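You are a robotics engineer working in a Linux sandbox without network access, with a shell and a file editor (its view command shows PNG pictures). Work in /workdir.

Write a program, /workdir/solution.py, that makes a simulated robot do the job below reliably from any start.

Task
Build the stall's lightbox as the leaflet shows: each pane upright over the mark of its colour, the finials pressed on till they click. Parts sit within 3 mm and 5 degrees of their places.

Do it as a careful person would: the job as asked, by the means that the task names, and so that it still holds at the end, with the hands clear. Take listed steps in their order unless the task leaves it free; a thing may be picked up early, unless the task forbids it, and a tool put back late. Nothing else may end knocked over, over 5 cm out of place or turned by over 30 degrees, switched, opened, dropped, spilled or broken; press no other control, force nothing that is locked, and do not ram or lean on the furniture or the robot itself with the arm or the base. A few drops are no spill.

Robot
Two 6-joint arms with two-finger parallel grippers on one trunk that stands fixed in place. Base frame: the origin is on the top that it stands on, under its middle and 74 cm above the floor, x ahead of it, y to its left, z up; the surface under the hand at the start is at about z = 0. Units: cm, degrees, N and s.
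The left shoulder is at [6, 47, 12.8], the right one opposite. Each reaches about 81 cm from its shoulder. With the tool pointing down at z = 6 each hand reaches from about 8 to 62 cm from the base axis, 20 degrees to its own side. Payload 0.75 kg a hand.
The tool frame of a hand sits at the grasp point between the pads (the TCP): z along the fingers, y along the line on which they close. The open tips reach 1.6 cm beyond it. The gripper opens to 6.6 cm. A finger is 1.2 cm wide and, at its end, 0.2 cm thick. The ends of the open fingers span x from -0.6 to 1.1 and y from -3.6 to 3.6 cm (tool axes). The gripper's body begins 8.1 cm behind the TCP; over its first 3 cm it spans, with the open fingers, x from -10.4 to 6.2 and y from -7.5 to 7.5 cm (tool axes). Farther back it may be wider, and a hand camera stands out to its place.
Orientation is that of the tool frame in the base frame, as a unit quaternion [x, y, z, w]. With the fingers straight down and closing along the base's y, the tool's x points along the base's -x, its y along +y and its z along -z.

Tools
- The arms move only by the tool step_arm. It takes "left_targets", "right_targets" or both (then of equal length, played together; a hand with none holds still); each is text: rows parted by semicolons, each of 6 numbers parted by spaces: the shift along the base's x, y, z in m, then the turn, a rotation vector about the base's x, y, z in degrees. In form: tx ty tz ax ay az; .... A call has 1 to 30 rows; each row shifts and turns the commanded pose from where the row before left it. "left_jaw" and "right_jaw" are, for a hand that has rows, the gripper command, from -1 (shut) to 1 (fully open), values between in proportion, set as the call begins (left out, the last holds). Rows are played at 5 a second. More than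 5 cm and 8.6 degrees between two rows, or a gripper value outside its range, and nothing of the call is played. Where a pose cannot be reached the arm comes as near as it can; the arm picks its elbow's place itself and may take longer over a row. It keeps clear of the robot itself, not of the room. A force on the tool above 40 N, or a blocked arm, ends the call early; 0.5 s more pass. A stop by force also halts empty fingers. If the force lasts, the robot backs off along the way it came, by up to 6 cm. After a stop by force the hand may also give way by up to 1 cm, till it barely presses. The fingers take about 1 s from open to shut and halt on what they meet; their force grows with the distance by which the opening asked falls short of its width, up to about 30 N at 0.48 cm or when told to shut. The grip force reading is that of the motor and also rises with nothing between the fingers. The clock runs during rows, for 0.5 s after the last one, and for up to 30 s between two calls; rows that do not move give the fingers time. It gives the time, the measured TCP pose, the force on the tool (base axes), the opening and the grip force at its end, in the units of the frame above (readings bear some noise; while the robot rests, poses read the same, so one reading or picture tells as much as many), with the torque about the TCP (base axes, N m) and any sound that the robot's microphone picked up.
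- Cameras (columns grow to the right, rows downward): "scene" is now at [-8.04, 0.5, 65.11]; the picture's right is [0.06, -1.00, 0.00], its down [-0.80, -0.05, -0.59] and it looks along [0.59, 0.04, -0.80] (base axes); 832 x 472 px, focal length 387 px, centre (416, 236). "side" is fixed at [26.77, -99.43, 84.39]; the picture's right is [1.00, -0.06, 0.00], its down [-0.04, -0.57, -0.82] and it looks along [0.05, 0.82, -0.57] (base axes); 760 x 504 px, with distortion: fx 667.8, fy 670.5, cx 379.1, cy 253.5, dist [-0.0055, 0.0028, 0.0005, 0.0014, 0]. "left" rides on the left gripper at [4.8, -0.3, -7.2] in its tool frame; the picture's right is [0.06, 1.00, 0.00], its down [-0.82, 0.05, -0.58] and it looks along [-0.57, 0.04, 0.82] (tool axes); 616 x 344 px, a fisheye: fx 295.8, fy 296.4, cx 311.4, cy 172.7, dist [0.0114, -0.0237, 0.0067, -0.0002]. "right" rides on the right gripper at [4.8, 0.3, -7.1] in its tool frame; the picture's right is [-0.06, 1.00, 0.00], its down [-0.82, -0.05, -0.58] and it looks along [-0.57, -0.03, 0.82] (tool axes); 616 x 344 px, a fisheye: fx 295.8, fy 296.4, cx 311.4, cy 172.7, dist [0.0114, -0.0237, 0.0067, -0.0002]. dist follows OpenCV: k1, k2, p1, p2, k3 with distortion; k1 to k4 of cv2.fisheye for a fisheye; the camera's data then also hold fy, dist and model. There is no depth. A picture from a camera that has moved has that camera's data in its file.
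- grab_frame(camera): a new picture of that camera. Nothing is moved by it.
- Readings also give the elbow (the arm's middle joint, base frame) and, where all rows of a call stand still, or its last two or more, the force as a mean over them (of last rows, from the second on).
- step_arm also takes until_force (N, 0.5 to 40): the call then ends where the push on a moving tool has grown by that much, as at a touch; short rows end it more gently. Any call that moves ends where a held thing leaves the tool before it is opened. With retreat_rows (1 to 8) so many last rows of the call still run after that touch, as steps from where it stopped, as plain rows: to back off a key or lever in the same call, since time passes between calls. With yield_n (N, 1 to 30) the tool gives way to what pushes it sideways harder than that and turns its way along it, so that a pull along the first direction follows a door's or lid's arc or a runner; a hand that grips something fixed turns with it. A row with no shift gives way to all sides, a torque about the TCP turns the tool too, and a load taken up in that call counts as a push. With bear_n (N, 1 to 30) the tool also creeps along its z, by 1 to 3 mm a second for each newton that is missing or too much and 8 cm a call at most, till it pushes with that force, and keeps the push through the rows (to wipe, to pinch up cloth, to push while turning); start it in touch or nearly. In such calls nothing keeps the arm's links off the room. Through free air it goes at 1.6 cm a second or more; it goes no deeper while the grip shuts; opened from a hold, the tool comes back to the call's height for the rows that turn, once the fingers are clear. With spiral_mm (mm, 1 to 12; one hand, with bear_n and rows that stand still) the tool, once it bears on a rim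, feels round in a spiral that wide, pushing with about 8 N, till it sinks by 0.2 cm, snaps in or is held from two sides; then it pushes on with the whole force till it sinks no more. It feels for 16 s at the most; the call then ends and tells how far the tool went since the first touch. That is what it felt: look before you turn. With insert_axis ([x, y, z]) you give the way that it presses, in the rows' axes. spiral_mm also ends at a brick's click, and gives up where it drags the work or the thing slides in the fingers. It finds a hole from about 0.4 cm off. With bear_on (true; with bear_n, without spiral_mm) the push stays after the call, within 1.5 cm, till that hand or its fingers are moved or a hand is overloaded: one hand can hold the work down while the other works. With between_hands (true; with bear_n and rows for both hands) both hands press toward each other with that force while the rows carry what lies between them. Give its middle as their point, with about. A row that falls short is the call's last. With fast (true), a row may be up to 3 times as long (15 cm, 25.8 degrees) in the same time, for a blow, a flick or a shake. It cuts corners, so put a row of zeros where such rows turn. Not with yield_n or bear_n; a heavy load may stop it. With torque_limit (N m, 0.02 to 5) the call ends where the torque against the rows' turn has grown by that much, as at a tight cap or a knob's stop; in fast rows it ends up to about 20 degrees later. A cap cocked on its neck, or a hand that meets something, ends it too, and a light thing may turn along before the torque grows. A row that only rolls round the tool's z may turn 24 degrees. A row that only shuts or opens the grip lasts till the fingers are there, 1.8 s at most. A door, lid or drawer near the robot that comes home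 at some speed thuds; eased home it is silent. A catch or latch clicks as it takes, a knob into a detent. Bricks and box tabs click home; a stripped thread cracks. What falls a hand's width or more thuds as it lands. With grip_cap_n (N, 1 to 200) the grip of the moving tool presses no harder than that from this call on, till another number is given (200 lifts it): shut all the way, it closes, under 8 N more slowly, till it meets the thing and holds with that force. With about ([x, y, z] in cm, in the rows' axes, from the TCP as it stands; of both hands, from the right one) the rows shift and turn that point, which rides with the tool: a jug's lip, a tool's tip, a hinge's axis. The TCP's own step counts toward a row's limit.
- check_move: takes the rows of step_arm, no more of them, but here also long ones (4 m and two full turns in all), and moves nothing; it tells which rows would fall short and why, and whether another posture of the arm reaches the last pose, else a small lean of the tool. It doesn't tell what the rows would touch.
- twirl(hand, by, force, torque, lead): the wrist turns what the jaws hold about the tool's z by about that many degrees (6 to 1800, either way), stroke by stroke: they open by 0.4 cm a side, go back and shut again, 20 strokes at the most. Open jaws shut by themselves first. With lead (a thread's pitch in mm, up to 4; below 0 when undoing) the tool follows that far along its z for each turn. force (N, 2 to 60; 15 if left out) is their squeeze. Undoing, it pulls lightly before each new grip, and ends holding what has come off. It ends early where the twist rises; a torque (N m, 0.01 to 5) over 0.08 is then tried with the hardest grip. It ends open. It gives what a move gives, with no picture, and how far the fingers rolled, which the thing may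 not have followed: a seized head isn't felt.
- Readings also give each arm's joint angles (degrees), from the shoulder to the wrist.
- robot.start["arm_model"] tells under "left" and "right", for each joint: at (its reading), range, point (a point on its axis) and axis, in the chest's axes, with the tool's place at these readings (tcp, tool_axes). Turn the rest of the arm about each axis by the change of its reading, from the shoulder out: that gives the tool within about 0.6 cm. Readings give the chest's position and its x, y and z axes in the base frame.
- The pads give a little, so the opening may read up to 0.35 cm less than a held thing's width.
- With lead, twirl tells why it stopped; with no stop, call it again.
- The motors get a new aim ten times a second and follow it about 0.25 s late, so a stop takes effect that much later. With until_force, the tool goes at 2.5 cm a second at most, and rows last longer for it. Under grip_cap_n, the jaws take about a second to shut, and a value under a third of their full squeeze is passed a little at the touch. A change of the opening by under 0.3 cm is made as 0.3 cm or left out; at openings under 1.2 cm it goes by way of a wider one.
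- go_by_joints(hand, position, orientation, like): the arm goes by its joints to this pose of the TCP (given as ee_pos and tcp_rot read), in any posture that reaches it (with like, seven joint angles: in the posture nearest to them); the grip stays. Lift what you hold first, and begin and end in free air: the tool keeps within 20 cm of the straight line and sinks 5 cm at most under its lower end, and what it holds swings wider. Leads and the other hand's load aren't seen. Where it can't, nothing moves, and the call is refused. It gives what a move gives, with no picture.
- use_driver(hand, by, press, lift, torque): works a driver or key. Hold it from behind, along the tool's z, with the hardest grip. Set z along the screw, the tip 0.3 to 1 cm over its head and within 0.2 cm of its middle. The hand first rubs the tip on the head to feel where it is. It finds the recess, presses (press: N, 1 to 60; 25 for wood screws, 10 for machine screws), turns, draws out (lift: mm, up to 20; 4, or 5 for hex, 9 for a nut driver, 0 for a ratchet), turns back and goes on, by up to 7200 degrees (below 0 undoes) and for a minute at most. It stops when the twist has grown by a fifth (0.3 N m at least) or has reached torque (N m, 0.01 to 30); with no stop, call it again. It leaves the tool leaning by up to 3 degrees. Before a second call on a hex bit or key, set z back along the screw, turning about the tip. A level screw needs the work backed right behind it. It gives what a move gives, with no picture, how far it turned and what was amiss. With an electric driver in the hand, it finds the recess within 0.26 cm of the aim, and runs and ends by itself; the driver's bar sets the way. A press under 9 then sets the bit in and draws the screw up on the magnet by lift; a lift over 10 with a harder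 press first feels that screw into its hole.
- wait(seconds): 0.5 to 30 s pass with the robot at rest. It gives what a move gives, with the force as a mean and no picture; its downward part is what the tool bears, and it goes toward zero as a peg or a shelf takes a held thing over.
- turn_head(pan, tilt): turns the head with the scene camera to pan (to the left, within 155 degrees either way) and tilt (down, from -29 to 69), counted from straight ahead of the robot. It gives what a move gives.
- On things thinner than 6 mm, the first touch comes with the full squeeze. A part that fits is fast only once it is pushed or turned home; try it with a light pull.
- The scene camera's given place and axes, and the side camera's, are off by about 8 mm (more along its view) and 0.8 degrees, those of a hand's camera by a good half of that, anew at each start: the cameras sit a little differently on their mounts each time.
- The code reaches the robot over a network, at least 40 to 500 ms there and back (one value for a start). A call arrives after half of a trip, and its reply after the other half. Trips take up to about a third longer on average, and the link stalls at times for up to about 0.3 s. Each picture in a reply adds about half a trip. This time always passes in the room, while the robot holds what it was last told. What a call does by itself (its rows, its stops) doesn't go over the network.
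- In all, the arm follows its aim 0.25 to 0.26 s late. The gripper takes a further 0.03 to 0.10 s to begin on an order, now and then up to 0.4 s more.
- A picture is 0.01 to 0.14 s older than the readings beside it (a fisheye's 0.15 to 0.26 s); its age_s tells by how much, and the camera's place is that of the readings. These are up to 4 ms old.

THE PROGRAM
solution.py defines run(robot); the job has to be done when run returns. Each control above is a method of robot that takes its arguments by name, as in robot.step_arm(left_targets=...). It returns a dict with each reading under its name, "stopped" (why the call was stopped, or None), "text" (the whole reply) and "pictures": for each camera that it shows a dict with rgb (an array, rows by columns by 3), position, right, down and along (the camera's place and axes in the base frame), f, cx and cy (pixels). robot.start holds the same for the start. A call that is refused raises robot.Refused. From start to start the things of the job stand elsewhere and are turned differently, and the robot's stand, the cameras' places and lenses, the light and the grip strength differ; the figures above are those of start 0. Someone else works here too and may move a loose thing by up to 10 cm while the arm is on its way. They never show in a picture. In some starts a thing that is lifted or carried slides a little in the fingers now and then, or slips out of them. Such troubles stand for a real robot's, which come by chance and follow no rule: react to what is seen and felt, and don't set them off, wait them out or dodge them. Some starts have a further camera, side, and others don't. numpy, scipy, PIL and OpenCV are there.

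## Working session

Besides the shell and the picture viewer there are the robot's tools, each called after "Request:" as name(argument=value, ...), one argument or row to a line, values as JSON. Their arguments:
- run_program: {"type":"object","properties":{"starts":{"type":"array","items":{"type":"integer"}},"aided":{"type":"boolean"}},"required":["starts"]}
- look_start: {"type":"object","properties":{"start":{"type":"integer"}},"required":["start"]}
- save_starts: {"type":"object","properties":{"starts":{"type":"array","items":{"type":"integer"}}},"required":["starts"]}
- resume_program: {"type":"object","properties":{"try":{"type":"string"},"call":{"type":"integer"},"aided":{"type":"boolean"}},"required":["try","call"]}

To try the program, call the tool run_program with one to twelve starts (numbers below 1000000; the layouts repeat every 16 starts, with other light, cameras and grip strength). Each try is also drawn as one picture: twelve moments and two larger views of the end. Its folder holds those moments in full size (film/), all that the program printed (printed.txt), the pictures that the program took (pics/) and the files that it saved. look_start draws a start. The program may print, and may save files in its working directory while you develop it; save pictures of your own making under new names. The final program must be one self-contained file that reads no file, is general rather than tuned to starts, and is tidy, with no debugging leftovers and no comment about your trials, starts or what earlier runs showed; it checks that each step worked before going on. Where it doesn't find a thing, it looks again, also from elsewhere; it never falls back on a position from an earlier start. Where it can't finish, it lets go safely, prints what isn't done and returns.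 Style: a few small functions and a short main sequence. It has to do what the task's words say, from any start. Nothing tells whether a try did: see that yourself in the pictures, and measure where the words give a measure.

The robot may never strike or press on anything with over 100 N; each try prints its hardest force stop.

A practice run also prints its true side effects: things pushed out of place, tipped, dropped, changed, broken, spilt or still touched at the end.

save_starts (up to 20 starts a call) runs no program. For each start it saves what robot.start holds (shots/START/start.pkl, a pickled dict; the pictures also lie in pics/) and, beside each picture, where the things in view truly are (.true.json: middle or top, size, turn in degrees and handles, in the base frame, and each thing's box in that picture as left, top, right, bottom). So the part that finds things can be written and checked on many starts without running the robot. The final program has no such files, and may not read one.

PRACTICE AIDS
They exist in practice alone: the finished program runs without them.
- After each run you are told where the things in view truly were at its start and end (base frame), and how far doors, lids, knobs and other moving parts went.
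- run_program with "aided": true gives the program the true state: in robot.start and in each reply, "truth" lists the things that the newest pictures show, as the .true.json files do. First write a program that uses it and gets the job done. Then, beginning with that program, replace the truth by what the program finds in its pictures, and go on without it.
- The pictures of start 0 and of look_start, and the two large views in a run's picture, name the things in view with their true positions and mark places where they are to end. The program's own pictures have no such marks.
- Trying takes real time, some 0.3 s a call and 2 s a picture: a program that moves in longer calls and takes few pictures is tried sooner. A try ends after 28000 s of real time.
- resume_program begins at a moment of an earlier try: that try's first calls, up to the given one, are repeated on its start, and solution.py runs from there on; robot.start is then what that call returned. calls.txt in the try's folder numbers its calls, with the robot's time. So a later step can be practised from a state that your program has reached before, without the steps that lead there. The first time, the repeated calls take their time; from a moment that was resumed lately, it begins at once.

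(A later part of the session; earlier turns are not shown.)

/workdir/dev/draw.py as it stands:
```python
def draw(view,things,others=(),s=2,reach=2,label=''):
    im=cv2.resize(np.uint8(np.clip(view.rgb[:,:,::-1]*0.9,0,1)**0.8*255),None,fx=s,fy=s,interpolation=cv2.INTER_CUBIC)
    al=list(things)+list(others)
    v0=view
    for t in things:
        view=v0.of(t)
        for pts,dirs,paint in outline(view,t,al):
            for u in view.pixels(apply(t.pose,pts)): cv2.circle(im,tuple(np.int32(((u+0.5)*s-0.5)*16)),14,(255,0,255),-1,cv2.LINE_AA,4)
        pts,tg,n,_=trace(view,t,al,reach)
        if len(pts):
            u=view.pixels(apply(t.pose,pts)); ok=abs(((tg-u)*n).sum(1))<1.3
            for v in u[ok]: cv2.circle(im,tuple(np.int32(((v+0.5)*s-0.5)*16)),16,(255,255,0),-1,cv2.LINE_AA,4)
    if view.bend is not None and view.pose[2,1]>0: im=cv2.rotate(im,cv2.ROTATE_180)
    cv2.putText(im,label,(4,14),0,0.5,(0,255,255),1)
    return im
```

```bash
cd /workdir; for f in $(grep -l "left the tool" runs/0[23][0-46]*/printed.txt); do echo "== $f"; grep -B5 -A4 "left the tool" $f | cut -c1-220; done 2>/dev/null | head -150
```

```text
== runs/026_start0/printed.txt
press [-1.5 -4.7 26.3] [ 0.14  0.03  0.37  0.44 -0.41 -0.13] 1.08 (array([ 5.6, -5. , 18.6]), -175.0, 2)
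press [ 2.1 -3.4 27.6] [ 0.08  0.03  0.37  0.47 -0.29  0.06] 1.08 (array([ 5.6, -5. , 18.6]), -174.0, 2)
press [ 2.8 -1.2 31.1] [ 0.03 -0.03  0.34  0.37 -0.35  0.03] 1.08 (array([ 5.6, -5.1, 18.6]), -175.0, 1)
press [-2.  -5.9 23.9] [-0.02 -0.12  0.35  0.14 -0.21 -0.01] 1.1 (array([ 5.5, -5.1, 18.6]), -175.0, 1)
press [-0.7 -5.1 25.8] [-0.   -0.07  0.35  0.2  -0.3  -0.03] 1.1 (array([ 5.5, -5.1, 18.6]), -175.0, 1)
   #527 t=1033 stopped in row 6 (right hand): the held thing left the tool; the commanded pose is now the measured one ['stopped in row 6 (right hand): the held thing left the tool; the commanded pose is now the measured
Traceback (most recent call last):
--
  File "solution.py", line 252, in creep
    self.play(path[1:] + self.bias + FRICTION * way + push, **options)
    ~~~~~~~~~^^^^^^^^^^^^^^^^^^^^^^^^^^^^^^^^^^^^^^^^^^^^^^^^^^^^^^^^^
  File "solution.py", line 224, in play
    raise Trouble('the %s arm was stopped: %s' % (self.name, reply['stopped']))
<run_path>.Trouble: the right arm was stopped: stopped in row 6 (right hand): the held thing left the tool; the commanded pose is now the measured one
== runs/030_start48/printed.txt
 [58] #563 seize pink pane true [-15.9  11.8  20. ] yaw -89 tilt 3 | est-true [ 0.14 -0.5   0.37] yaw 0.7 tilt 0.7 fit 0.98/105 moved [ 0.12 -0.2  -0.08 -0.65 -0.52  0.09]
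 [59] #577 measure_load pink pane true [-1.1  5.2 24.5] yaw 0 tilt 2 | est-true [0.1  0.1  0.07] yaw 90.2 tilt 1.6 fit 0.94/247 moved [ 0.21 -0.    0.07 -0.52 -0.48 -0.29]
Setback: the pink pane has shifted in the fingers.
   in put_in/put_in/insert/enter #577 [('left', 0.31, 'pink pane'), ('right', 6.55, 'None')]
JOB #579 pink pane [-0.75  5.19 19.46] right giver  held cost 7.7 z 11.0 tilt +80 az -0 early 3 t=1346 cpu 1
   #582 t=1363 stopped in row 15 (left hand): the held thing left the tool; the commanded pose is now the measured one ['heard: thud', 'stopped in row 15 (left hand): the held thing left the tool; the commanded pose is n
Setback: the left arm was stopped: stopped in row 15 (left hand): the held thing left the tool; the commanded pose is now the measured one.
   in fetch/carry/travel/follow/play #582 [('left', 0.0, 'pink pane'), ('right', 6.55, 'None')]
   #583 t=1365  ['heard: thud']
   found pane pink 0.50 pink pane true [-40.2 -27.8   0.2] yaw 54 tilt 90 | est-true [ 0.59 -1.06  0.26] yaw -10.7 tilt 88.7
   found pane pink 0.38 pink pane true [-40.2 -27.8   0.2] yaw 54 tilt 90 | est-true [-0.11 -1.76  0.1 ] yaw -20.4 tilt 88.8
== runs/030_start56/printed.txt
 [21] #234 measure_load post true [-5.6 -5.5 11. ] yaw 0 tilt 1 | est-true [ 0.09 -0.1   0.01] yaw 0.0 tilt 2.3 fit 0.51/164 moved [ 0.05  0.12 -0.07  2.09 -0.29  0.06]
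 [22] #243 put_in post true [-5.5 -5.5 10.3] yaw -1 tilt 0 | est-true [ 0.06  0.05 -0.03] yaw -0.5 tilt 0.2 fit 0.77/295 moved [ 0.01 -0.08  0.01 -0.01 -0.24 -0.55]
DONE post [ 0.02 -0.03 -0.08 -0.21 -0.07 -0.48] (array([-5.5, -5.5, 10.3]), -1.0, 0) t=461
JOB #243 post [ 8.62 26.89  0.77] left    cost 2.1 z 9.3 tilt -0 az 90 early 0 t=461 cpu 0
 [23] #245 seize post true [ 8.5 27.   9. ] yaw 90 tilt 0 | est-true [ 0.25  0.4  -0.25] yaw 89.8 tilt 0.9 fit 0.58/54 moved [-0.05 -0.11 -0.06 -0.44  0.11  3.52]
   #251 t=478 stopped in row 17 (left hand): the held thing left the tool; the commanded pose is now the measured one ['stopped in row 17 (left hand): the held thing left the tool; the commanded pose is now the measured 
Setback: the left arm was stopped: stopped in row 17 (left hand): the held thing left the tool; the commanded pose is now the measured one.
   in put_in/put_in/carry/travel/follow/play #251 [('left', 0.0, 'post'), ('right', 6.6, 'None')]
   found post None 0.96 post true [10.5  8.1  1.7] yaw 55 tilt 90 | est-true [ 0.13 -0.06  0.05] yaw 154.1 tilt 90.9
   grooves 3 post true [10.5  8.1  1.7] yaw 55 tilt 90 | est-true [-0.11 -0.08  0.17] yaw -119.7 tilt 89.8
== runs/030_start57/printed.txt
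 [79] #732 measure_load finial true [ 6.3 -6.5 20.3] yaw -165 tilt 0 | est-true [0.35 0.02 0.09] yaw 109.8 tilt 0.5 fit 0.56/43 moved [ 0.15 -0.13  0.07 -0.18 -0.07  0.04]
 [80] #738 measure_load finial true [ 6.3 -6.5 18.7] yaw -165 tilt 1 | est-true [0.32 0.32 0.03] yaw 110.2 tilt 3.4 fit 0.46/32 moved [ 0.05  0.13  0.05 -1.83  2.85  0.16]
 [81] #747 put_in finial true [ 6.  -6.6 18.6] yaw -165 tilt 0 | est-true [ 0.18  0.22 -0.01] yaw 109.7 tilt 2.0 fit 0.65/60 moved [-0.02  0.07  0.07  0.22  1.86 -0.23]
 [82] #750 press finial true [ 6.  -6.6 18.6] yaw -165 tilt 0 | est-true [ 0.1   0.14 -0.01] yaw 109.6 tilt 1.9 fit 0.64/16 moved [ 0.02 -0.06 -0.    0.13 -0.12  0.06]
   pressed right [-0.8 -4.2 36.5] 0
   #763 t=1570 stopped in row 4 (right hand): the held thing left the tool; the commanded pose is now the measured one ['stopped in row 4 (right hand): the held thing left the tool; the commanded pose is now the measured
Setback: the right arm was stopped: stopped in row 4 (right hand): the held thing left the tool; the commanded pose is now the measured one.
   in put_in/put_in/press/let_go/creep/play #763 [('left', 6.59, 'None'), ('right', 0.84, 'None')]
Setback: no hand can bring a finial to its place.
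   in choose/choose #766 [('left', 6.59, 'None'), ('right', 2.27, 'None')]
Setback: no hand can bring a finial to its place.
== runs/031_start71/printed.txt
   splay -0.07
 [50] #508 release orange pane true [ 0.1 -5.4 10.1] yaw -180 tilt 0 | est-true [-0.07  0.02  0.04] yaw 90.2 tilt 0.6 fit 0.79/52 moved [-0.    0.03 -0.02 -0.3   0.34  0.22]
DONE orange pane (array([ 0.1, -5.4, 10.1]), -180.0, 0) t=1224
JOB #508 roof [-4.71 34.59  0.95] left    cost 1.5 z 4.8 tilt +10 az -70 early 0 t=1224 cpu 0
 [51] #512 seize roof true [-4.8 34.8  3.5] yaw -132 tilt 0 | est-true [ 0.14 -0.03  0.04] yaw 48.4 tilt 0.4 fit 0.89/271 moved [ 0.   -0.   -0.1  -0.18 -0.88  0.12]
   #517 t=1245 stopped in row 7 (left hand): the held thing left the tool; the commanded pose is now the measured one ['stopped in row 7 (left hand): the held thing left the tool; the commanded pose is now the measured o
Setback: the left arm was stopped: stopped in row 7 (left hand): the held thing left the tool; the commanded pose is now the measured one.
   in fetch/pick/creep/play #517 [('left', 0.0, 'roof'), ('right', 1.72, 'None')]
   found roof None 1.27 roof true [-4.9 34.8  3.5] yaw -132 tilt 0 | est-true [ 0.31 -0.2   0.08] yaw 48.2 tilt 0.7
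JOB #526 roof [-4.62 34.61  0.88] left    cost 1.5 z 4.8 tilt +10 az -70 early 0 t=1269 cpu 0
 [52] #530 seize roof true [-4.9 34.8  3.5] yaw -132 tilt 0 | est-true [ 0.17 -0.01  0.02] yaw 48.4 tilt 0.4 fit 0.89/284 moved [ 0.12  0.07 -0.03 -0.2  -1.04 -0.14]
--
DONE finial (array([ 5.5, -5.5, 18.6]), -166.0, 0) t=1493
JOB #619 finial [ -7.05 -24.34   1.67] right  setdown  cost 4.0 z 0.9 tilt -0 az -15 early 0 t=1493 cpu 4
 [61] #623 seize finial true [ -7.6 -25.6   1.6] yaw -26 tilt 89 | est-true [ 0.13 -0.07 -0.02] yaw -83.0 tilt 88.4 fit 1.00/66 moved [ 0.   -0.03  0.   -0.08  0.07 -0.31]
JOB #634 finial [-13.   -24.     1.65] left    cost 1.9 z 1.6 tilt +50 az -80 early 0 t=1534 cpu 1
 [62] #640 seize finial true [-13.7 -23.2   1.6] yaw -150 tilt 89 | est-true [ 0.03  0.07 -0.09] yaw 109.8 tilt 87.2 fit 0.98/59 moved [-0.05  0.08 -0.05  0.03  0.05 -0.65]
   #646 t=1568 stopped in row 1 (left hand): the held thing left the tool; the commanded pose is now the measured one ['stopped in row 1 (left hand): the held thing left the tool; the commanded pose is now the measured o
Setback: the left arm was stopped: stopped in row 1 (left hand): the held thing left the tool; the commanded pose is now the measured one.
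   in put_in/put_in/carry/travel/follow/play #646 [('left', 0.0, 'finial'), ('right', 6.6, 'None')]
   found finial None 1.15 finial true [-13.7 -23.2   1.6] yaw -152 tilt 89 | est-true [-0.   -0.17 -0.05] yaw -50.2 tilt 91.8
JOB #654 finial [-13.11 -24.53   1.59] left    cost 1.9 z 1.6 tilt +50 az -80 early 0 t=1585 cpu 1
 [63] #659 seize finial true [-13.7 -23.2   1.6] yaw -152 tilt 89 | est-true [ 0.01 -0.01 -0.01] yaw 98.0 tilt 87.8 fit 0.98/58 moved [ 0.01  0.   -0.02  0.05 -0.07  0.29]
== runs/031_start75/printed.txt
   #754 t=1936  ['heard: snap']
   pressed left held [ 1.6  1.6 20.4] True steps 9 moved [ 0.13 -0.   -0.38 -0.75 -0.31 -0.02] lag [ 0.13  3.18  2.01  1.33  0.81 -2.91] tau [ -1.2  -10.5   -8.03   1.56  -1.56   0.  ]
DONE finial (array([ 5.4,  5.5, 18.6]), 11.0, 0) t=1943
JOB #757 finial [ -5.55 -24.3    1.62] right    cost 2.4 z 1.6 tilt +50 az 100 early 0 t=1943 cpu 1
 [75] #761 seize finial true [ -6.2 -23.3   1.6] yaw -158 tilt 89 | est-true [ 0.35 -0.01  0.02] yaw 135.9 tilt 87.9 fit 0.95/53 moved [-0.01 -0.1  -0.01  0.01  0.04  0.19]
   #766 t=1968 stopped in row 7 (right hand): the held thing left the tool; the commanded pose is now the measured one ['stopped in row 7 (right hand): the held thing left the tool; the commanded pose is now the measured
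Setback: the right arm was stopped: stopped in row 7 (right hand): the held thing left the tool; the commanded pose is now the measured one.
   in fetch/pick/creep/play #766 [('left', 3.0, 'None'), ('right', 0.0, 'finial')]
   found finial None 1.31 finial true [ -6.6 -23.5   1.6] yaw -160 tilt 90 | est-true [ 0.15 -0.14  0.07] yaw 122.5 tilt 88.5
JOB #774 finial [ -5.99 -24.86   1.63] right    cost 2.3 z 1.6 tilt +50 az 100 early 0 t=1987 cpu 1
 [76] #778 seize finial true [ -6.6 -23.5   1.6] yaw -160 tilt 90 | est-true [ 0.33 -0.11 -0.07] yaw -73.5 tilt 90.4 fit 0.91/50 moved [ 0.02 -0.05 -0.01 -0.12 -0.07 -0.14]
== runs/031_start77/printed.txt
   #628 t=1427  ['heard: snap']
   pressed right held [ 0.8 -0.7 19. ] True steps 7 moved [ 0.08  0.06 -0.14  0.4  -0.28  0.06] lag [ 0.16  1.43  1.75 -1.13 -0.38 -0.25] tau [-0.58 -9.74 -7.1   2.35 -0.56  0.  ]
DONE finial (array([ 5.5, -5.5, 18.6]), 164.0, 0) t=1433
JOB #631 finial [ -8.51 -35.1    1.66] right  setdown  cost 4.2 z 0.2 tilt +40 az 60 early 0 t=1433 cpu 3
 [63] #635 seize finial true [ -8.7 -36.6   1.6] yaw -2 tilt 89 | est-true [0.18 0.08 0.02] yaw -77.4 tilt 88.4 fit 0.99/70 moved [-0.03  0.05 -0.03 -0.16 -0.    0.42]
   #641 t=1456 stopped in row 1 (right hand): the held thing left the tool; the commanded pose is now the measured one ['stopped in row 1 (right hand): the held thing left the tool; the commanded pose is now the measured
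Setback: the right arm was stopped: stopped in row 1 (right hand): the held thing left the tool; the commanded pose is now the measured one.
   in put_down/carry/travel/follow/play #641 [('left', 6.59, 'None'), ('right', 0.0, 'finial')]
   found finial None 1.23 finial true [ -9.3 -36.4   1.6] yaw -4 tilt 90 | est-true [-0.06  0.02  0.  ] yaw -23.2 tilt 89.7
JOB #649 finial [ -9.29 -35.08   1.59] right  setdown  cost 4.2 z 0.2 tilt +40 az 60 early 0 t=1473 cpu 4
 [64] #653 seize finial true [ -9.3 -36.4   1.6] yaw -4 tilt 90 | est-true [0.18 0.07 0.03] yaw -89.4 tilt 89.3 fit 0.96/65 moved [ 0.   -0.01 -0.02 -0.09  0.07 -0.04]
== runs/032_start84/printed.txt
 [57] #599 measure_load roof true [ 0.   0.1 20.6] yaw 90 tilt 1 | est-true [-0.06 -0.08  0.  ] yaw 89.6 tilt 0.7 fit 0.86/315 moved [-0.06 -0.05  0.03 -0.1  -0.22  0.24]
 [58] #608 release roof true [ 0.   0.1 19.2] yaw 90 tilt 0 | est-true [-0.    0.03  0.16] yaw 90.2 tilt 0.4 fit 0.74/265 moved [-0.03  0.11  0.1  -0.37  0.28  0.09]
DONE roof (array([ 0. ,  0.1, 19.2]), 90.0, 0) t=1404
JOB #608 finial [-17.41   6.79   0.91] left    cost 3.3 z 1.9 tilt -70 az 30 early 0 t=1404 cpu 1
 [59] #613 seize finial true [-18.4   7.8   0.8] yaw 42 tilt 89 | est-true [0.03 0.02 0.09] yaw 140.1 tilt 88.5 fit 0.92/56 moved [-0.02  0.06 -0.01  0.22  0.18  0.4 ]
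   #619 t=1437 stopped in row 8 (left hand): the held thing left the tool; the commanded pose is now the measured one []
   in fetch/pick/creep/play #619 [('left', 0.0, 'finial'), ('right', 6.55, 'None')]
Setback: the left arm was stopped: stopped in row 8 (left hand): the held thing left the tool; the commanded pose is now the measured one.
   found finial None 1.24 finial true [-19.2   1.6   0.8] yaw 49 tilt 90 | est-true [ 0.32 -0.04  0.07] yaw -16.9 tilt 88.8
JOB #627 finial [-19.86   2.41   0.84] left  setdown  cost 3.9 z 0.7 tilt +10 az 60 early 0 t=1455 cpu 5
 [60] #632 seize finial true [-19.2   1.6   0.8] yaw 49 tilt 90 | est-true [0.13 0.1  0.02] yaw -0.9 tilt 89.9 fit 0.97/61 moved [-0.01  0.07  0.01  0.03  0.02 -0.07]
JOB #647 finial [-13.    24.     1.65] left    cost 1.8 z 2.2 tilt -50 az 10 early 0 t=1509 cpu 1
== runs/033_start83/printed.txt
 [76] #785 release finial true [-5.6  5.5 18.7] yaw 3 tilt 0 | est-true [ 0.   -0.05 -0.13] yaw -90.3 tilt 0.1 fit 0.50/53 moved [ 0.04 -0.03 -0.06 -1.01 -0.33 -0.1 ]
DONE finial (array([-5.6,  5.5, 18.7]), 3.0, 0) t=1848
 [77] #787 press finial true [ 5.5  5.5 18.7] yaw -10 tilt 0 | est-true [ 0.13  0.05 -0.09] yaw -80.4 tilt 0.0 fit 0.35/9 moved [ 0.04  0.01 -0.01 -0.    0.02  0.08]
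   #799 t=1874  ['heard: snap']
   pressed left astride [-4.1  2.4 17.5] True steps 7 moved [-0.05  0.11 -0.6  -0.33 -0.28  0.08] lag [-0.09  0.03  5.14  1.39 -3.73 -0.31] tau [ 0.74 -9.55 -5.51 -0.31 -0.22  0.  ]
   #800 t=1876 stopped in row 3 (left hand): the held thing left the tool; the commanded pose is now the measured one []
 [78] #806 press finial true [ 5.5 -5.5 18.7] yaw -178 tilt 0 | est-true [-0.05  0.05 -0.13] yaw 90.2 tilt 0.3 fit 0.39/11 moved [-0.05 -0.   -0.01 -0.26 -0.19 -0.33]
   #819 t=1914  ['heard: snap']
   pressed right astride [ 1.9  0.4 16.3] True steps 7 moved [-0.02 -0.03 -0.68  0.43 -0.2   0.22] lag [ 0.63  1.92  1.56 -0.98 -0.24 -0.05] tau [-0.68 -9.14 -6.23 -0.22 -1.44  0.  ]
 [79] #825 press finial true [-5.5 -5.5 18.7] yaw 167 tilt 0 | est-true [ 0.08 -0.   -0.1 ] yaw 80.4 tilt 0.4 fit 0.69/18 moved [-0.   -0.04  0.    0.22  0.27 -0.18]
   #835 t=1945  ['heard: snap']
   pressed right astride [-1.2 -0.8 14.4] True steps 4 moved [-0.    0.06 -0.3   0.67 -0.48 -0.12] lag [-0.44  0.07  3.79  1.15 -3.36 -1.19] tau [ 0.31 -7.32 -4.6  -0.05 -0.27  0.  ]
   #836 t=1947 stopped in row 3 (right hand): the held thing left the tool; the commanded pose is now the measured one []
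 [80] #844 press finial true [-5.5  5.5 18.7] yaw 1 tilt 0 | est-true [ 0.13 -0.12 -0.1 ] yaw -90.7 tilt 0.4 fit 0.68/19 moved [-0.    0.04 -0.    0.   -0.37 -0.48]
   #852 t=1988  ['heard: snap']
   pressed left astride [ 2.3 -1.5 15.6] True steps 3 moved [ 0.06  0.02 -0.12 -0.9  -0.72 -0.  ] lag [ 0.76  1.05  2.   -0.77 -0.58  0.08] tau [-0.51 -7.07 -5.2  -0.23 -0.61  0.  ]
The lightbox is built.
```

```bash
cd /workdir; cat dev/lib.py dev/mont.py dev/full.py dev/dbg.py dev/mk.sh; ls runs/035_start96/pics | grep png | tr '\n' ' ' | tail -c 1800; echo; cat runs/035_start96/pics/606_left.json
```

```text
import glob,pickle,json,sys,os,time
exec(''.join(open(f).read() for f in sorted(glob.glob('/workdir/src/*.py'))))
np.set_printoptions(suppress=True,linewidth=170,precision=2)
exec(open('/workdir/dev/draw.py').read())
def loadpic(f):
    d=json.load(open(f[:-4]+'.json')); d['rgb']=cv2.imread(f)[:,:,::-1].copy(); return d
def sheet(ims,cols,out='/workdir/v.png'):
    h=max(i.shape[0] for i in ims); w=max(i.shape[1] for i in ims)
    ims=[np.pad(i,((0,h-i.shape[0]),(0,w-i.shape[1]),(0,0))) for i in ims]
    while len(ims)%cols: ims.append(np.zeros_like(ims[0]))
    cv2.imwrite(out,np.vstack([np.hstack(ims[i:i+cols]) for i in range(0,len(ims),cols)]))
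def nominal(h):
    sd=SIDES[h]; r=unit(np.array([0.06*sd,0.998,0])); a=np.array([-0.574,0.0345*sd,0.818]); a=unit(a-r*(r@a))
    M=shift(4.75,-0.29*sd,-7.09); M[:3,:3]=np.column_stack([r,np.cross(a,r),a]); return M

class Upk(pickle.Unpickler):
    def persistent_load(s,n): return None if n=='None' else np.zeros((344,616,3),'f4') if n=='blank' else globals()[n]
import gc
def unkeep(f):
    gc.collect(); return Upk(open(f,'rb')).load()
def true_parts(tr,C):
    out=[]
    for t in tr:
        k=t['name'].split()[-1]
        if k not in BLOCKS: continue
        c=np.array(t['centre'])-[C[0],C[1],0]
        if k=='finial' or (k=='candle' and t['tilt']>60): T=shift(*c)@turn(2,t['yaw']-90)@turn(1,90)@shift(z=-1.3 if k=='finial' else -3.35)
        else: T=shift(*c)@turn(2,t['yaw']+(90 if k=='pane' else 0))@shift(z=-t['size'][2]/2)
        out.append(Part(k,T,t['name'].split()[0] if k=='pane' else None))
    return out
def ideal(s):
    st=pickle.load(open('/workdir/shots/%d/start.pkl'%s,'rb')); tr={}
    for f in glob.glob('/workdir/shots/%d/pics/*.true.json'%s):
        for t in json.load(open(f))['things']: tr[(t['name'],tuple(t.get('centre',())))]=t
    tr=list(tr.values())
    class R:
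        start=st
        def grab_frame(s,camera): return st
    b=Bench(R()); C=[t for t in tr if 'plinth' in t['name']][0]['centre']; b.head=shift(-C[0],-C[1])
    for a in b.arms: a.base=b.head
    b.parts=true_parts(tr,C); return b,C
def tours():
    for f in sorted(glob.glob('/workdir/runs/0[23]*/k*tour*.pkl')):
        b,tr,C,(views,tr0)=unkeep(f)
        for v in views: v.rgb=np.float32(v.rgb); v.maps={}
        yield f.split('/')[3][4:],b,views,true_parts(tr0,C)
def picfile(folder,tag):
    grabs=[int(l.split()[0]) for l in open(folder+'/calls.txt') if 'grab_frame' in l]
    pics=[f for f in sorted(glob.glob(folder+'/pics/*.png'),key=lambda f:int(f.split('/')[-1].split('_')[0])) if '/000_' not in f]
    n=int(tag.split('_')[0])-1; f=pics[grabs.index(n)-len(grabs)]
    assert f.endswith(tag.split('_')[1]+'.png'),(f,tag); return f
def revive(views,folder):
    for v in views:
        w=View(loadpic(picfile(folder,v.tag)),v.pose,v.spread); v.rgb=w.rgb; v.maps={}
    return views
def vload(f):
    b,tr,C,(vs,things,before)=unkeep(f); revive(vs,os.path.dirname(f)); return b,tr,C,vs,things,before
import sys,cv2,numpy as np,glob
def mont(files,out,cols=2,scale=1.0,rot=True,crop=None):
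    ims=[]
    for f in files:
        i=cv2.imread(f)
        if rot and ('left' in f.split('/')[-1] or 'right' in f.split('/')[-1]): i=cv2.rotate(i,cv2.ROTATE_180)
        if crop: i=i[crop[1]:crop[3],crop[0]:crop[2]]
        i=cv2.resize(i,None,fx=scale,fy=scale,interpolation=cv2.INTER_CUBIC)
        cv2.putText(i,f.split('/')[-1][:-4],(4,14),0,0.5,(0,255,255),1)
        ims.append(i)
    h=max(i.shape[0] for i in ims); w=max(i.shape[1] for i in ims)
    ims=[np.pad(i,((0,h-i.shape[0]),(0,w-i.shape[1]),(0,0))) for i in ims]
    while len(ims)%cols: ims.append(np.zeros_like(ims[0]))
    cv2.imwrite(out,np.vstack([np.hstack(ims[i:i+cols]) for i in range(0,len(ims),cols)]))
if __name__=='__main__':
    import argparse
    a=argparse.ArgumentParser(); a.add_argument('f',nargs='+'); a.add_argument('-c',type=int,default=2); a.add_argument('-s',type=float,default=1); a.add_argument('-o',default='v.png'); a.add_argument('--crop',type=int,nargs=4); a.add_argument('--norot',action='store_true')
    a=a.parse_args(); mont(a.f,a.o,a.c,a.s,not a.norot,a.crop)

_choose,_recover,_fill,_find,_stock,_grooves,_put_in,_splay,_bear=choose,recover,fill,find,take_stock,find_grooves,put_in,splay,bear_down
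def choose(bench,places):
    t0=time.process_time(); p=_choose(bench,places); T=(np.eye(4) if p.goal is None else p.goal)@p.grasp
    print('JOB #%d %s %s'%(bench.robot.n,p.part,p.part.pose[:3,3]),p.arm.name,'giver' if p.giver else '','setdown' if p.place is None else '','held' if any(a.held for a in bench.arms) else '','cost %.1f z %.1f tilt %+.0f az %.0f early %d t=%.0f cpu %.0f'%(p.cost,p.grasp[2,3],angle(T[:3,2],-Z)*np.sign(T[2,0]),heading(T[:3,2]),p.early,bench.robot.t,time.process_time()-t0),flush=True)
    return p
def recover(bench,trouble):
    import traceback
    print('   in','/'.join(f.name for f in traceback.extract_tb(sys.exc_info()[2])[1:]),'#%d'%bench.robot.n,[(a.name,a.gap,str(a.held)) for a in bench.arms],flush=True); _recover(bench,trouble)
def take_stock(bench):
    keep(bench,'step',DBG['marks'],DBG['step'],sys._getframe(1).f_locals['places']); _stock(bench)
def find(b,views,kind,colour):
    p=_find(b,views,kind,colour)
    if DBG.get('seen')!=b.robot.n: DBG['seen']=b.robot.n; keep(b,'tour',[light(v) for v in views],b.robot.start.get('truth'))
    print('   found',kind,colour,p and '%.2f'%merit(p),p and (true_near(b,p) if b.robot.truth else p.pose[:3,3])); return p
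def find_grooves(bench,views,post):
    n=len(views); _grooves(bench,views,post); print('   grooves',len(views)-n,true_near(bench,post) if bench.robot.truth else heading(post.pose[:,0]))
def put_in(bench,plan):
    _put_in(bench,plan); print('DONE',plan.part,tru(bench,plan.part) if bench.robot.truth else '','t=%.0f'%bench.robot.t,flush=True)
def splay(bench,plan,views):
    s=_splay(bench,plan,views); print('   splay %.2f'%s); return s
def bear_down(arm):
    T,q,aim,n=arm.tool(),arm.q,arm.aim,arm.robot.n; r=_bear(arm)
    J=np.array([gap_between(arm.tool(),arm.tool(arm.q+0.01*e))/0.01 for e in np.eye(6)]).T
    print('   pressed',arm.name,'held' if arm.held else 'astride',arm.force,r,'steps',arm.robot.n-n,'moved',gap_between(T,arm.tool()),'lag',arm.aim-arm.q,'tau',arm.force@J[:3]*0.573); return r
import resource
RESUME=None
LAST=99
WATCH=7000
def run(robot):
    watchdog(WATCH); t0=time.time()
    if RESUME: bench,(marks,first,places)=resume(robot,RESUME); DBG['bench']=bench
    else:
        bench=DBG['bench']=begin(robot); first=0; places=None
    try:
        if not RESUME: marks=get_bearings(bench); print(marks,'t=%.0f'%bench.robot.t)
        for k,step in list(enumerate(leaflet(marks)))[first:LAST]:
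            DBG['marks'],DBG['step']=marks,k
            fill(bench,places if places and k==first else step)
        press_home(bench); print('The lightbox is built.')
    except Trouble as trouble: print('Gave up:',trouble)
    stand_back(bench); print('END t=%.0f real %.0f cpu %.0f MB %d'%(bench.robot.t,time.time()-t0,time.process_time(),resource.getrusage(0).ru_maxrss/1024))


# ======== practice-only helpers
import pickle, time, faulthandler, threading, os, sys
np.set_printoptions(suppress=True,linewidth=200,precision=2)
def watchdog(seconds):
    def bark():
        print('WATCHDOG', flush=True); faulthandler.dump_traceback(file=sys.stdout); sys.stdout.flush()
        import _thread; _thread.interrupt_main()
        k=threading.Timer(20, lambda: os._exit(3)); k.daemon=True; k.start()
    t = threading.Timer(seconds, bark); t.daemon = True; t.start(); return t
class Spy:
    def __init__(s,robot): s.r=robot; s.start=robot.start; s.Refused=robot.Refused; s.last=robot.start; s.n=0; s.truth=robot.start.get('truth'); s.t=0; s.log=[]
    def __getattr__(s,k):
        if k=='C': return None
        f=getattr(s.r,k)
        def g(**a):
            r=f(**a); s.n+=1; s.truth=r.get('truth',s.truth); s.t=r.get('time_s',s.t)
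            if 'time_s' in r:
                s.last=r
                extra=[l for l in r['text'].split('\n') if not l.startswith(('time_s','left_','right_','chest','head','left joints','right joints'))]
                extra=[l for l in extra if not l.startswith(('stops so far','stopped in'))]
                if extra or r['stopped']: print('   #%d t=%.0f'%(s.n,s.t),r['stopped'] or '',extra)
            return r
        return g
def true_things(bench,name):
    tr=bench.robot.truth; C=np.array(bench.robot.C)
    return [(np.array(t['centre'])-[C[0],C[1],0],t['yaw'],t['tilt']) for t in tr if name in t['name']]
def true_near(bench,part):
    c=apply(part.pose,[0,0,{'post':8.05,'pane':6.25,'roof':2.7,'finial':1.3,'candle':3.35}[part.kind]])
    L=true_things(bench,part.kind)
    if not L: return 'no truth'
    t=min(L,key=lambda t:norm(t[0]-c))
    return '%s true %s yaw %d tilt %d | est-true %s yaw %.1f tilt %.1f'%(part,t[0],t[1],t[2],c-t[0],heading(part.pose[:,0]),angle(part.pose[:3,2],Z))
def snap(bench,view,things,label='',s=1.5):
    bench.snaps=getattr(bench,'snaps',0)+1
    cv2.imwrite('s%03d_%s.jpg'%(bench.snaps,label.replace(' ','_')),draw(view,things,[bench.plinth]+bench.parts,s=s,label='%d %s'%(bench.snaps,label)),[cv2.IMWRITE_JPEG_QUALITY,88])
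class Pk(pickle.Pickler):
    def persistent_id(s,o):
        if isinstance(o,type) and o.__module__=='<run_path>': return o.__name__
        if isinstance(o,Spy): return 'None'
        if isinstance(o,np.ndarray) and o.dtype==np.float32 and o.ndim==3: return 'blank'
def keep(bench,label,*objs):
    bench.kept=getattr(bench,'kept',0)+1
    with open('k%03d_%s_c%d.pkl'%(bench.kept,label,bench.robot.n),'wb') as f: Pk(f).dump((bench,bench.robot.truth,getattr(bench.robot,'C',None),objs))
def truth_parts(bench):
    out=[]
    for t in bench.robot.start['truth']:
        k=t['name'].split()[-1]
        if k not in BLOCKS: continue
        c=np.array(t['centre'])-[bench.robot.C[0],bench.robot.C[1],0]
        if k=='finial': T=shift(*c)@turn(2,t['yaw']-90)@turn(1,90)@shift(z=-1.3)
        else: T=shift(*c)@turn(2,t['yaw']+(90 if k=='pane' else 0))@shift(z=-t['size'][2]/2)
        out.append(Part(k,T,t['name'].split()[0] if k=='pane' else None))
    return out
def begin(robot):
    spy=Spy(robot); bench=Bench(spy)
    if spy.truth: spy.C=[t for t in spy.truth if 'plinth' in t['name']][0]['centre']
    return bench
class Upk(pickle.Unpickler):
    def persistent_load(s,n): return None if n=='None' else np.zeros((344,616,3),'f4') if n=='blank' else globals()[n]
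def resume(robot,path):
    bench,truth,C,objs=Upk(open(path,'rb')).load()
    spy=Spy(robot); spy.C=C; spy.truth=spy.truth or truth; spy.n=int(path.split('_c')[-1][:-4]); bench.robot=spy
    for a in bench.arms:
        a.robot=spy
        if getattr(a,'open_view',None) is None: a.open_view=View(pickle.load(open('/workdir/shots/0/start.pkl','rb'))['pictures'][a.name],a.tool()@a.mount(),np.ones(6),a); a.open_view.cover_fingers(a.mount(),OPEN)
    return bench,objs
def tru(bench,part):
    c=apply(part.pose,[0,0,{'post':8.05,'pane':6.25,'roof':2.7,'finial':1.3,'candle':3.35}[part.kind]])
    return min(true_things(bench,part.kind),key=lambda t:norm(t[0]-c))
_adjust=adjust; DBG=dict(bench=None,tag='',snap=True)
class PkV(Pk):
    pass
def light(v):
    v=copy.copy(v); v.maps={}; return v
def adjust(views,things,others=(),reaches=(6,3,2)):
    b=DBG['bench']; real=[t for t in things if isinstance(t,Part)]
    if b is None or not real or sys._getframe(1).f_code.co_name not in ('sight','measure'): return _adjust(views,things,others,reaches)
    before=[t.pose for t in list(views)+list(things)]; _adjust(views,things,others,reaches); p=real[0]
    who=sys._getframe(2).f_code.co_name; b.snaps=getattr(b,'snaps',0)+1
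    print(' [%d] #%d %s %s fit %.2f/%d moved %s'%(b.snaps,b.robot.n,who,true_near(b,p) if b.robot.truth else '%s at %s'%(p,p.pose[:3,3]),p.fit,p.support,gap_between(before[len(views)+list(things).index(p)],p.pose)))
    ims=[draw(v,things,[b.plinth]+b.parts,s=1,label='%d %s %s'%(b.snaps,who,v.arm.name if v.arm else 'scene'))[:344,:616] for v in views]
    cv2.imwrite('s%03d_%s.jpg'%(b.snaps,p.kind),np.hstack(ims),[cv2.IMWRITE_JPEG_QUALITY,85])
    vs=[light(v) for v in views]
    for v,T in zip(vs,before): v.fitted=v.pose; v.pose=T
    with open('v%03d_%s.pkl'%(b.snaps,p.kind),'wb') as f: Pk(f).dump((b,b.robot.truth,getattr(b.robot,'C',None) if b.robot.truth else None,(vs,list(things),before[len(views):])))
_vinit=View.__init__
def vinit(self,picture,pose,spread,arm=None):
    _vinit(self,picture,pose,spread,arm); b=DBG['bench']
    if b: self.tag='%03d_%s'%(b.robot.n+1,arm.name if arm else 'scene')
View.__init__=vinit
def _pid(s,o):
    if isinstance(o,type) and o.__module__=='<run_path>': return o.__name__
    if isinstance(o,Spy): return 'None'
    if isinstance(o,np.ndarray) and o.dtype==np.float32 and o.ndim>=2 and o.size>1e5: return 'blank'
Pk.persistent_id=_pid
#!/bin/bash
# mk.sh [dev files...]: solution.py = sources + practice-only files
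cd /workdir; cat src/*.py "$@" > solution.py; python3 -m py_compile solution.py
_left.png 186_right.png 189_right.png 190_left.png 193_right.png 196_right.png 197_left.png 203_right.png 205_right.png 206_left.png 209_left.png 212_left.png 223_right.png 225_right.png 226_left.png 231_right.png 234_right.png 235_left.png 240_right.png 244_right.png 245_left.png 251_right.png 254_right.png 255_left.png 258_left.png 261_left.png 273_right.png 276_right.png 277_left.png 281_right.png 283_right.png 284_left.png 290_right.png 292_right.png 293_left.png 300_right.png 302_right.png 303_left.png 305_left.png 307_left.png 318_right.png 320_right.png 321_left.png 324_right.png 326_right.png 327_left.png 333_right.png 335_right.png 336_left.png 343_right.png 345_right.png 346_left.png 348_right.png 350_right.png 361_left.png 363_left.png 367_left.png 370_left.png 376_left.png 378_left.png 386_left.png 388_left.png 398_left.png 400_left.png 402_right.png 404_right.png 418_left.png 421_left.png 425_left.png 427_left.png 433_left.png 436_left.png 444_left.png 446_left.png 453_left.png 455_left.png 457_right.png 461_right.png 471_left.png 473_left.png 477_left.png 479_left.png 487_left.png 489_left.png 495_left.png 498_left.png 506_left.png 508_left.png 515_left.png 517_left.png 519_right.png 522_right.png 532_scene.png 534_left.png 546_right.png 548_right.png 554_scene.png 556_right.png 567_scene.png 569_left.png 586_right.png 589_left.png 591_right.png 593_left.png 596_right.png 598_left.png 600_right.png 602_left.png 604_right.png 606_left.png 608_right.png 610_left.png 612_right.png 614_left.png 616_right.png 618_left.png 620_right.png 622_left.png 624_right.png 626_left.png 628_right.png 630_left.png 632_right.png 634_left.png 636_right.png 638_left.png 640_right.png 642_left.png 645_right.png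 647_left.png 649_right.png 651_left.png 653_right.png 655_left.png 
{"position": [4.91, 6.23, 22.11], "right": [-0.448, 0.7059, -0.5487], "down": [0.7113, 0.6533, 0.2595], "along": [0.5416, -0.2739, -0.7947], "f": 295.8, "cx": 311.4, "cy": 172.7, "fy": 296.4, "dist": [0.0114, -0.0237, 0.0067, -0.0002], "model": "fisheye", "age_s": 0.204}
```

```bash
cd /workdir; P=runs/035_start96/pics; python3 dev/mont.py $P/519_right.png $P/522_right.png $P/532_scene.png $P/534_left.png $P/546_right.png $P/548_right.png $P/554_scene.png $P/556_right.png $P/567_scene.png $P/569_left.png -c 2 --norot; sed -n 475,535p runs/035_start96/calls.txt | tr '\n' ';'; echo; grep -n "" runs/030_start48/printed.txt | grep -B12 -A3 "pink pane has shifted" | cut -c1-230
```

```text
475 946.8 s step_arm;476 947.8 s step_arm;477 949.6 s step_arm;478 951.6 s step_arm;479 958.4 s step_arm;480 959.5 s step_arm;481 959.6 s grab_frame;482 966.1 s step_arm;483 966.1 s grab_frame;484 968.2 s step_arm;485 969.6 s step_arm;486 970.8 s step_arm;487 972.0 s step_arm;488 973.8 s step_arm;489 974.8 s step_arm;490 976.2 s step_arm;491 978.8 s step_arm;492 985.5 s step_arm;493 990.2 s step_arm;494 994.3 s step_arm;495 994.4 s grab_frame;496 999.1 s step_arm;497 999.2 s grab_frame;498 1000.5 s step_arm;499 1007.8 s step_arm;500 1014.5 s step_arm;501 1018.2 s step_arm;502 1018.3 s grab_frame;503 1022.6 s step_arm;504 1022.7 s grab_frame;505 1024.8 s step_arm;506 1026.2 s step_arm;507 1027.4 s step_arm;508 1028.6 s step_arm;509 1030.2 s step_arm;510 1031.2 s step_arm;511 1032.6 s step_arm;512 1035.2 s step_arm;513 1044.9 s step_arm;514 1046.0 s step_arm;515 1046.1 s grab_frame;516 1052.2 s step_arm;517 1052.3 s grab_frame;518 1054.6 s step_arm;519 1056.0 s step_arm;520 1057.2 s step_arm;521 1058.4 s step_arm;522 1059.3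 s step_arm;523 1060.3 s step_arm;524 1062.1 s step_arm;525 1063.1 s step_arm;526 1064.5 s step_arm;527 1067.1 s step_arm;528 1071.4 s step_arm;529 1072.4 s step_arm;530 1073.8 s step_arm;531 1075.2 s step_arm;532 1078.0 s step_arm;533 1081.0 s step_arm;534 1081.1 s grab_frame;535 1086.0 s step_arm;
102: [51] #500 measure_load yellow pane true [ 5.9  0.3 23.3] yaw -93 tilt 0 | est-true [-0.11 -0.2   0.08] yaw 177.6 tilt 0.9 fit 0.94/210 moved [-0.03 -0.05  0.04 -0.09 -0.15  0.1 ]
103: [52] #509 measure_load yellow pane true [ 5.9  0.3 23.2] yaw -93 tilt 0 | est-true [-0.21 -0.22  0.06] yaw 177.2 tilt 1.0 fit 0.93/212 moved [-0.07 -0.13  0.04 -0.08 -0.35 -0.02]
104: [53] #518 measure_load yellow pane true [ 5.8  0.1 23.4] yaw -93 tilt 1 | est-true [-0.08 -0.06 -0.02] yaw 176.9 tilt 0.6 fit 0.94/228 moved [-0.02  0.11 -0.03 -0.13 -0.07 -0.33]
105: [54] #527 measure_load yellow pane true [ 5.5  0.1 22.3] yaw -90 tilt 0 | est-true [-0.1  -0.15 -0.04] yaw -179.9 tilt 0.3 fit 0.91/222 moved [-0.03  0.   -0.01 -0.08 -0.11 -0.19]
106: [55] #538 insert yellow pane true [ 5.5  0.1 14.9] yaw -90 tilt 0 | est-true [-0.19 -0.   -0.05] yaw -179.9 tilt 0.6 fit 0.84/73 moved [-0.14  0.01 -0.18 -0.51  0.47  0.01]
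107:   splay 0.18
108: [56] #549 put_in yellow pane true [ 5.5  0.  10.1] yaw -90 tilt 0 | est-true [-0.01 -0.03 -0.1 ] yaw -179.8 tilt 0.7 fit 0.79/41 moved [ 0.01 -0.   -0.08  0.49  0.13  1.22]
109:DONE yellow pane [ 0.11 -0.05 -0.15 -0.21 -0.65  0.17] (array([ 5.5,  0. , 10.1]), -90.0, 0) t=1258
110:JOB #549 pink pane [  9.65 -18.87   0.81] left giver   cost 4.3 z 11.4 tilt +20 az -0 early 0 t=1258 cpu 2
111: [57] #552 seize pink pane true [  9.7 -19.    7.1] yaw -90 tilt 2 | est-true [ 0.01  0.11 -0.12] yaw 0.3 tilt 2.4 fit 0.89/59 moved [-0.32 -0.08 -0.06 -0.08  1.73 -0.02]
112: [58] #563 seize pink pane true [-15.9  11.8  20. ] yaw -89 tilt 3 | est-true [ 0.14 -0.5   0.37] yaw 0.7 tilt 0.7 fit 0.98/105 moved [ 0.12 -0.2  -0.08 -0.65 -0.52  0.09]
113: [59] #577 measure_load pink pane true [-1.1  5.2 24.5] yaw 0 tilt 2 | est-true [0.1  0.1  0.07] yaw 90.2 tilt 1.6 fit 0.94/247 moved [ 0.21 -0.    0.07 -0.52 -0.48 -0.29]
114:Setback: the pink pane has shifted in the fingers.
115:   in put_in/put_in/insert/enter #577 [('left', 0.31, 'pink pane'), ('right', 6.55, 'None')]
116:JOB #579 pink pane [-0.75  5.19 19.46] right giver  held cost 7.7 z 11.0 tilt +80 az -0 early 3 t=1346 cpu 1
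117:   #582 t=1363 stopped in row 15 (left hand): the held thing left the tool; the commanded pose is now the measured one ['heard: thud', 'stopped in row 15 (left hand): the held thing left the tool; the commanded pose is now the
```

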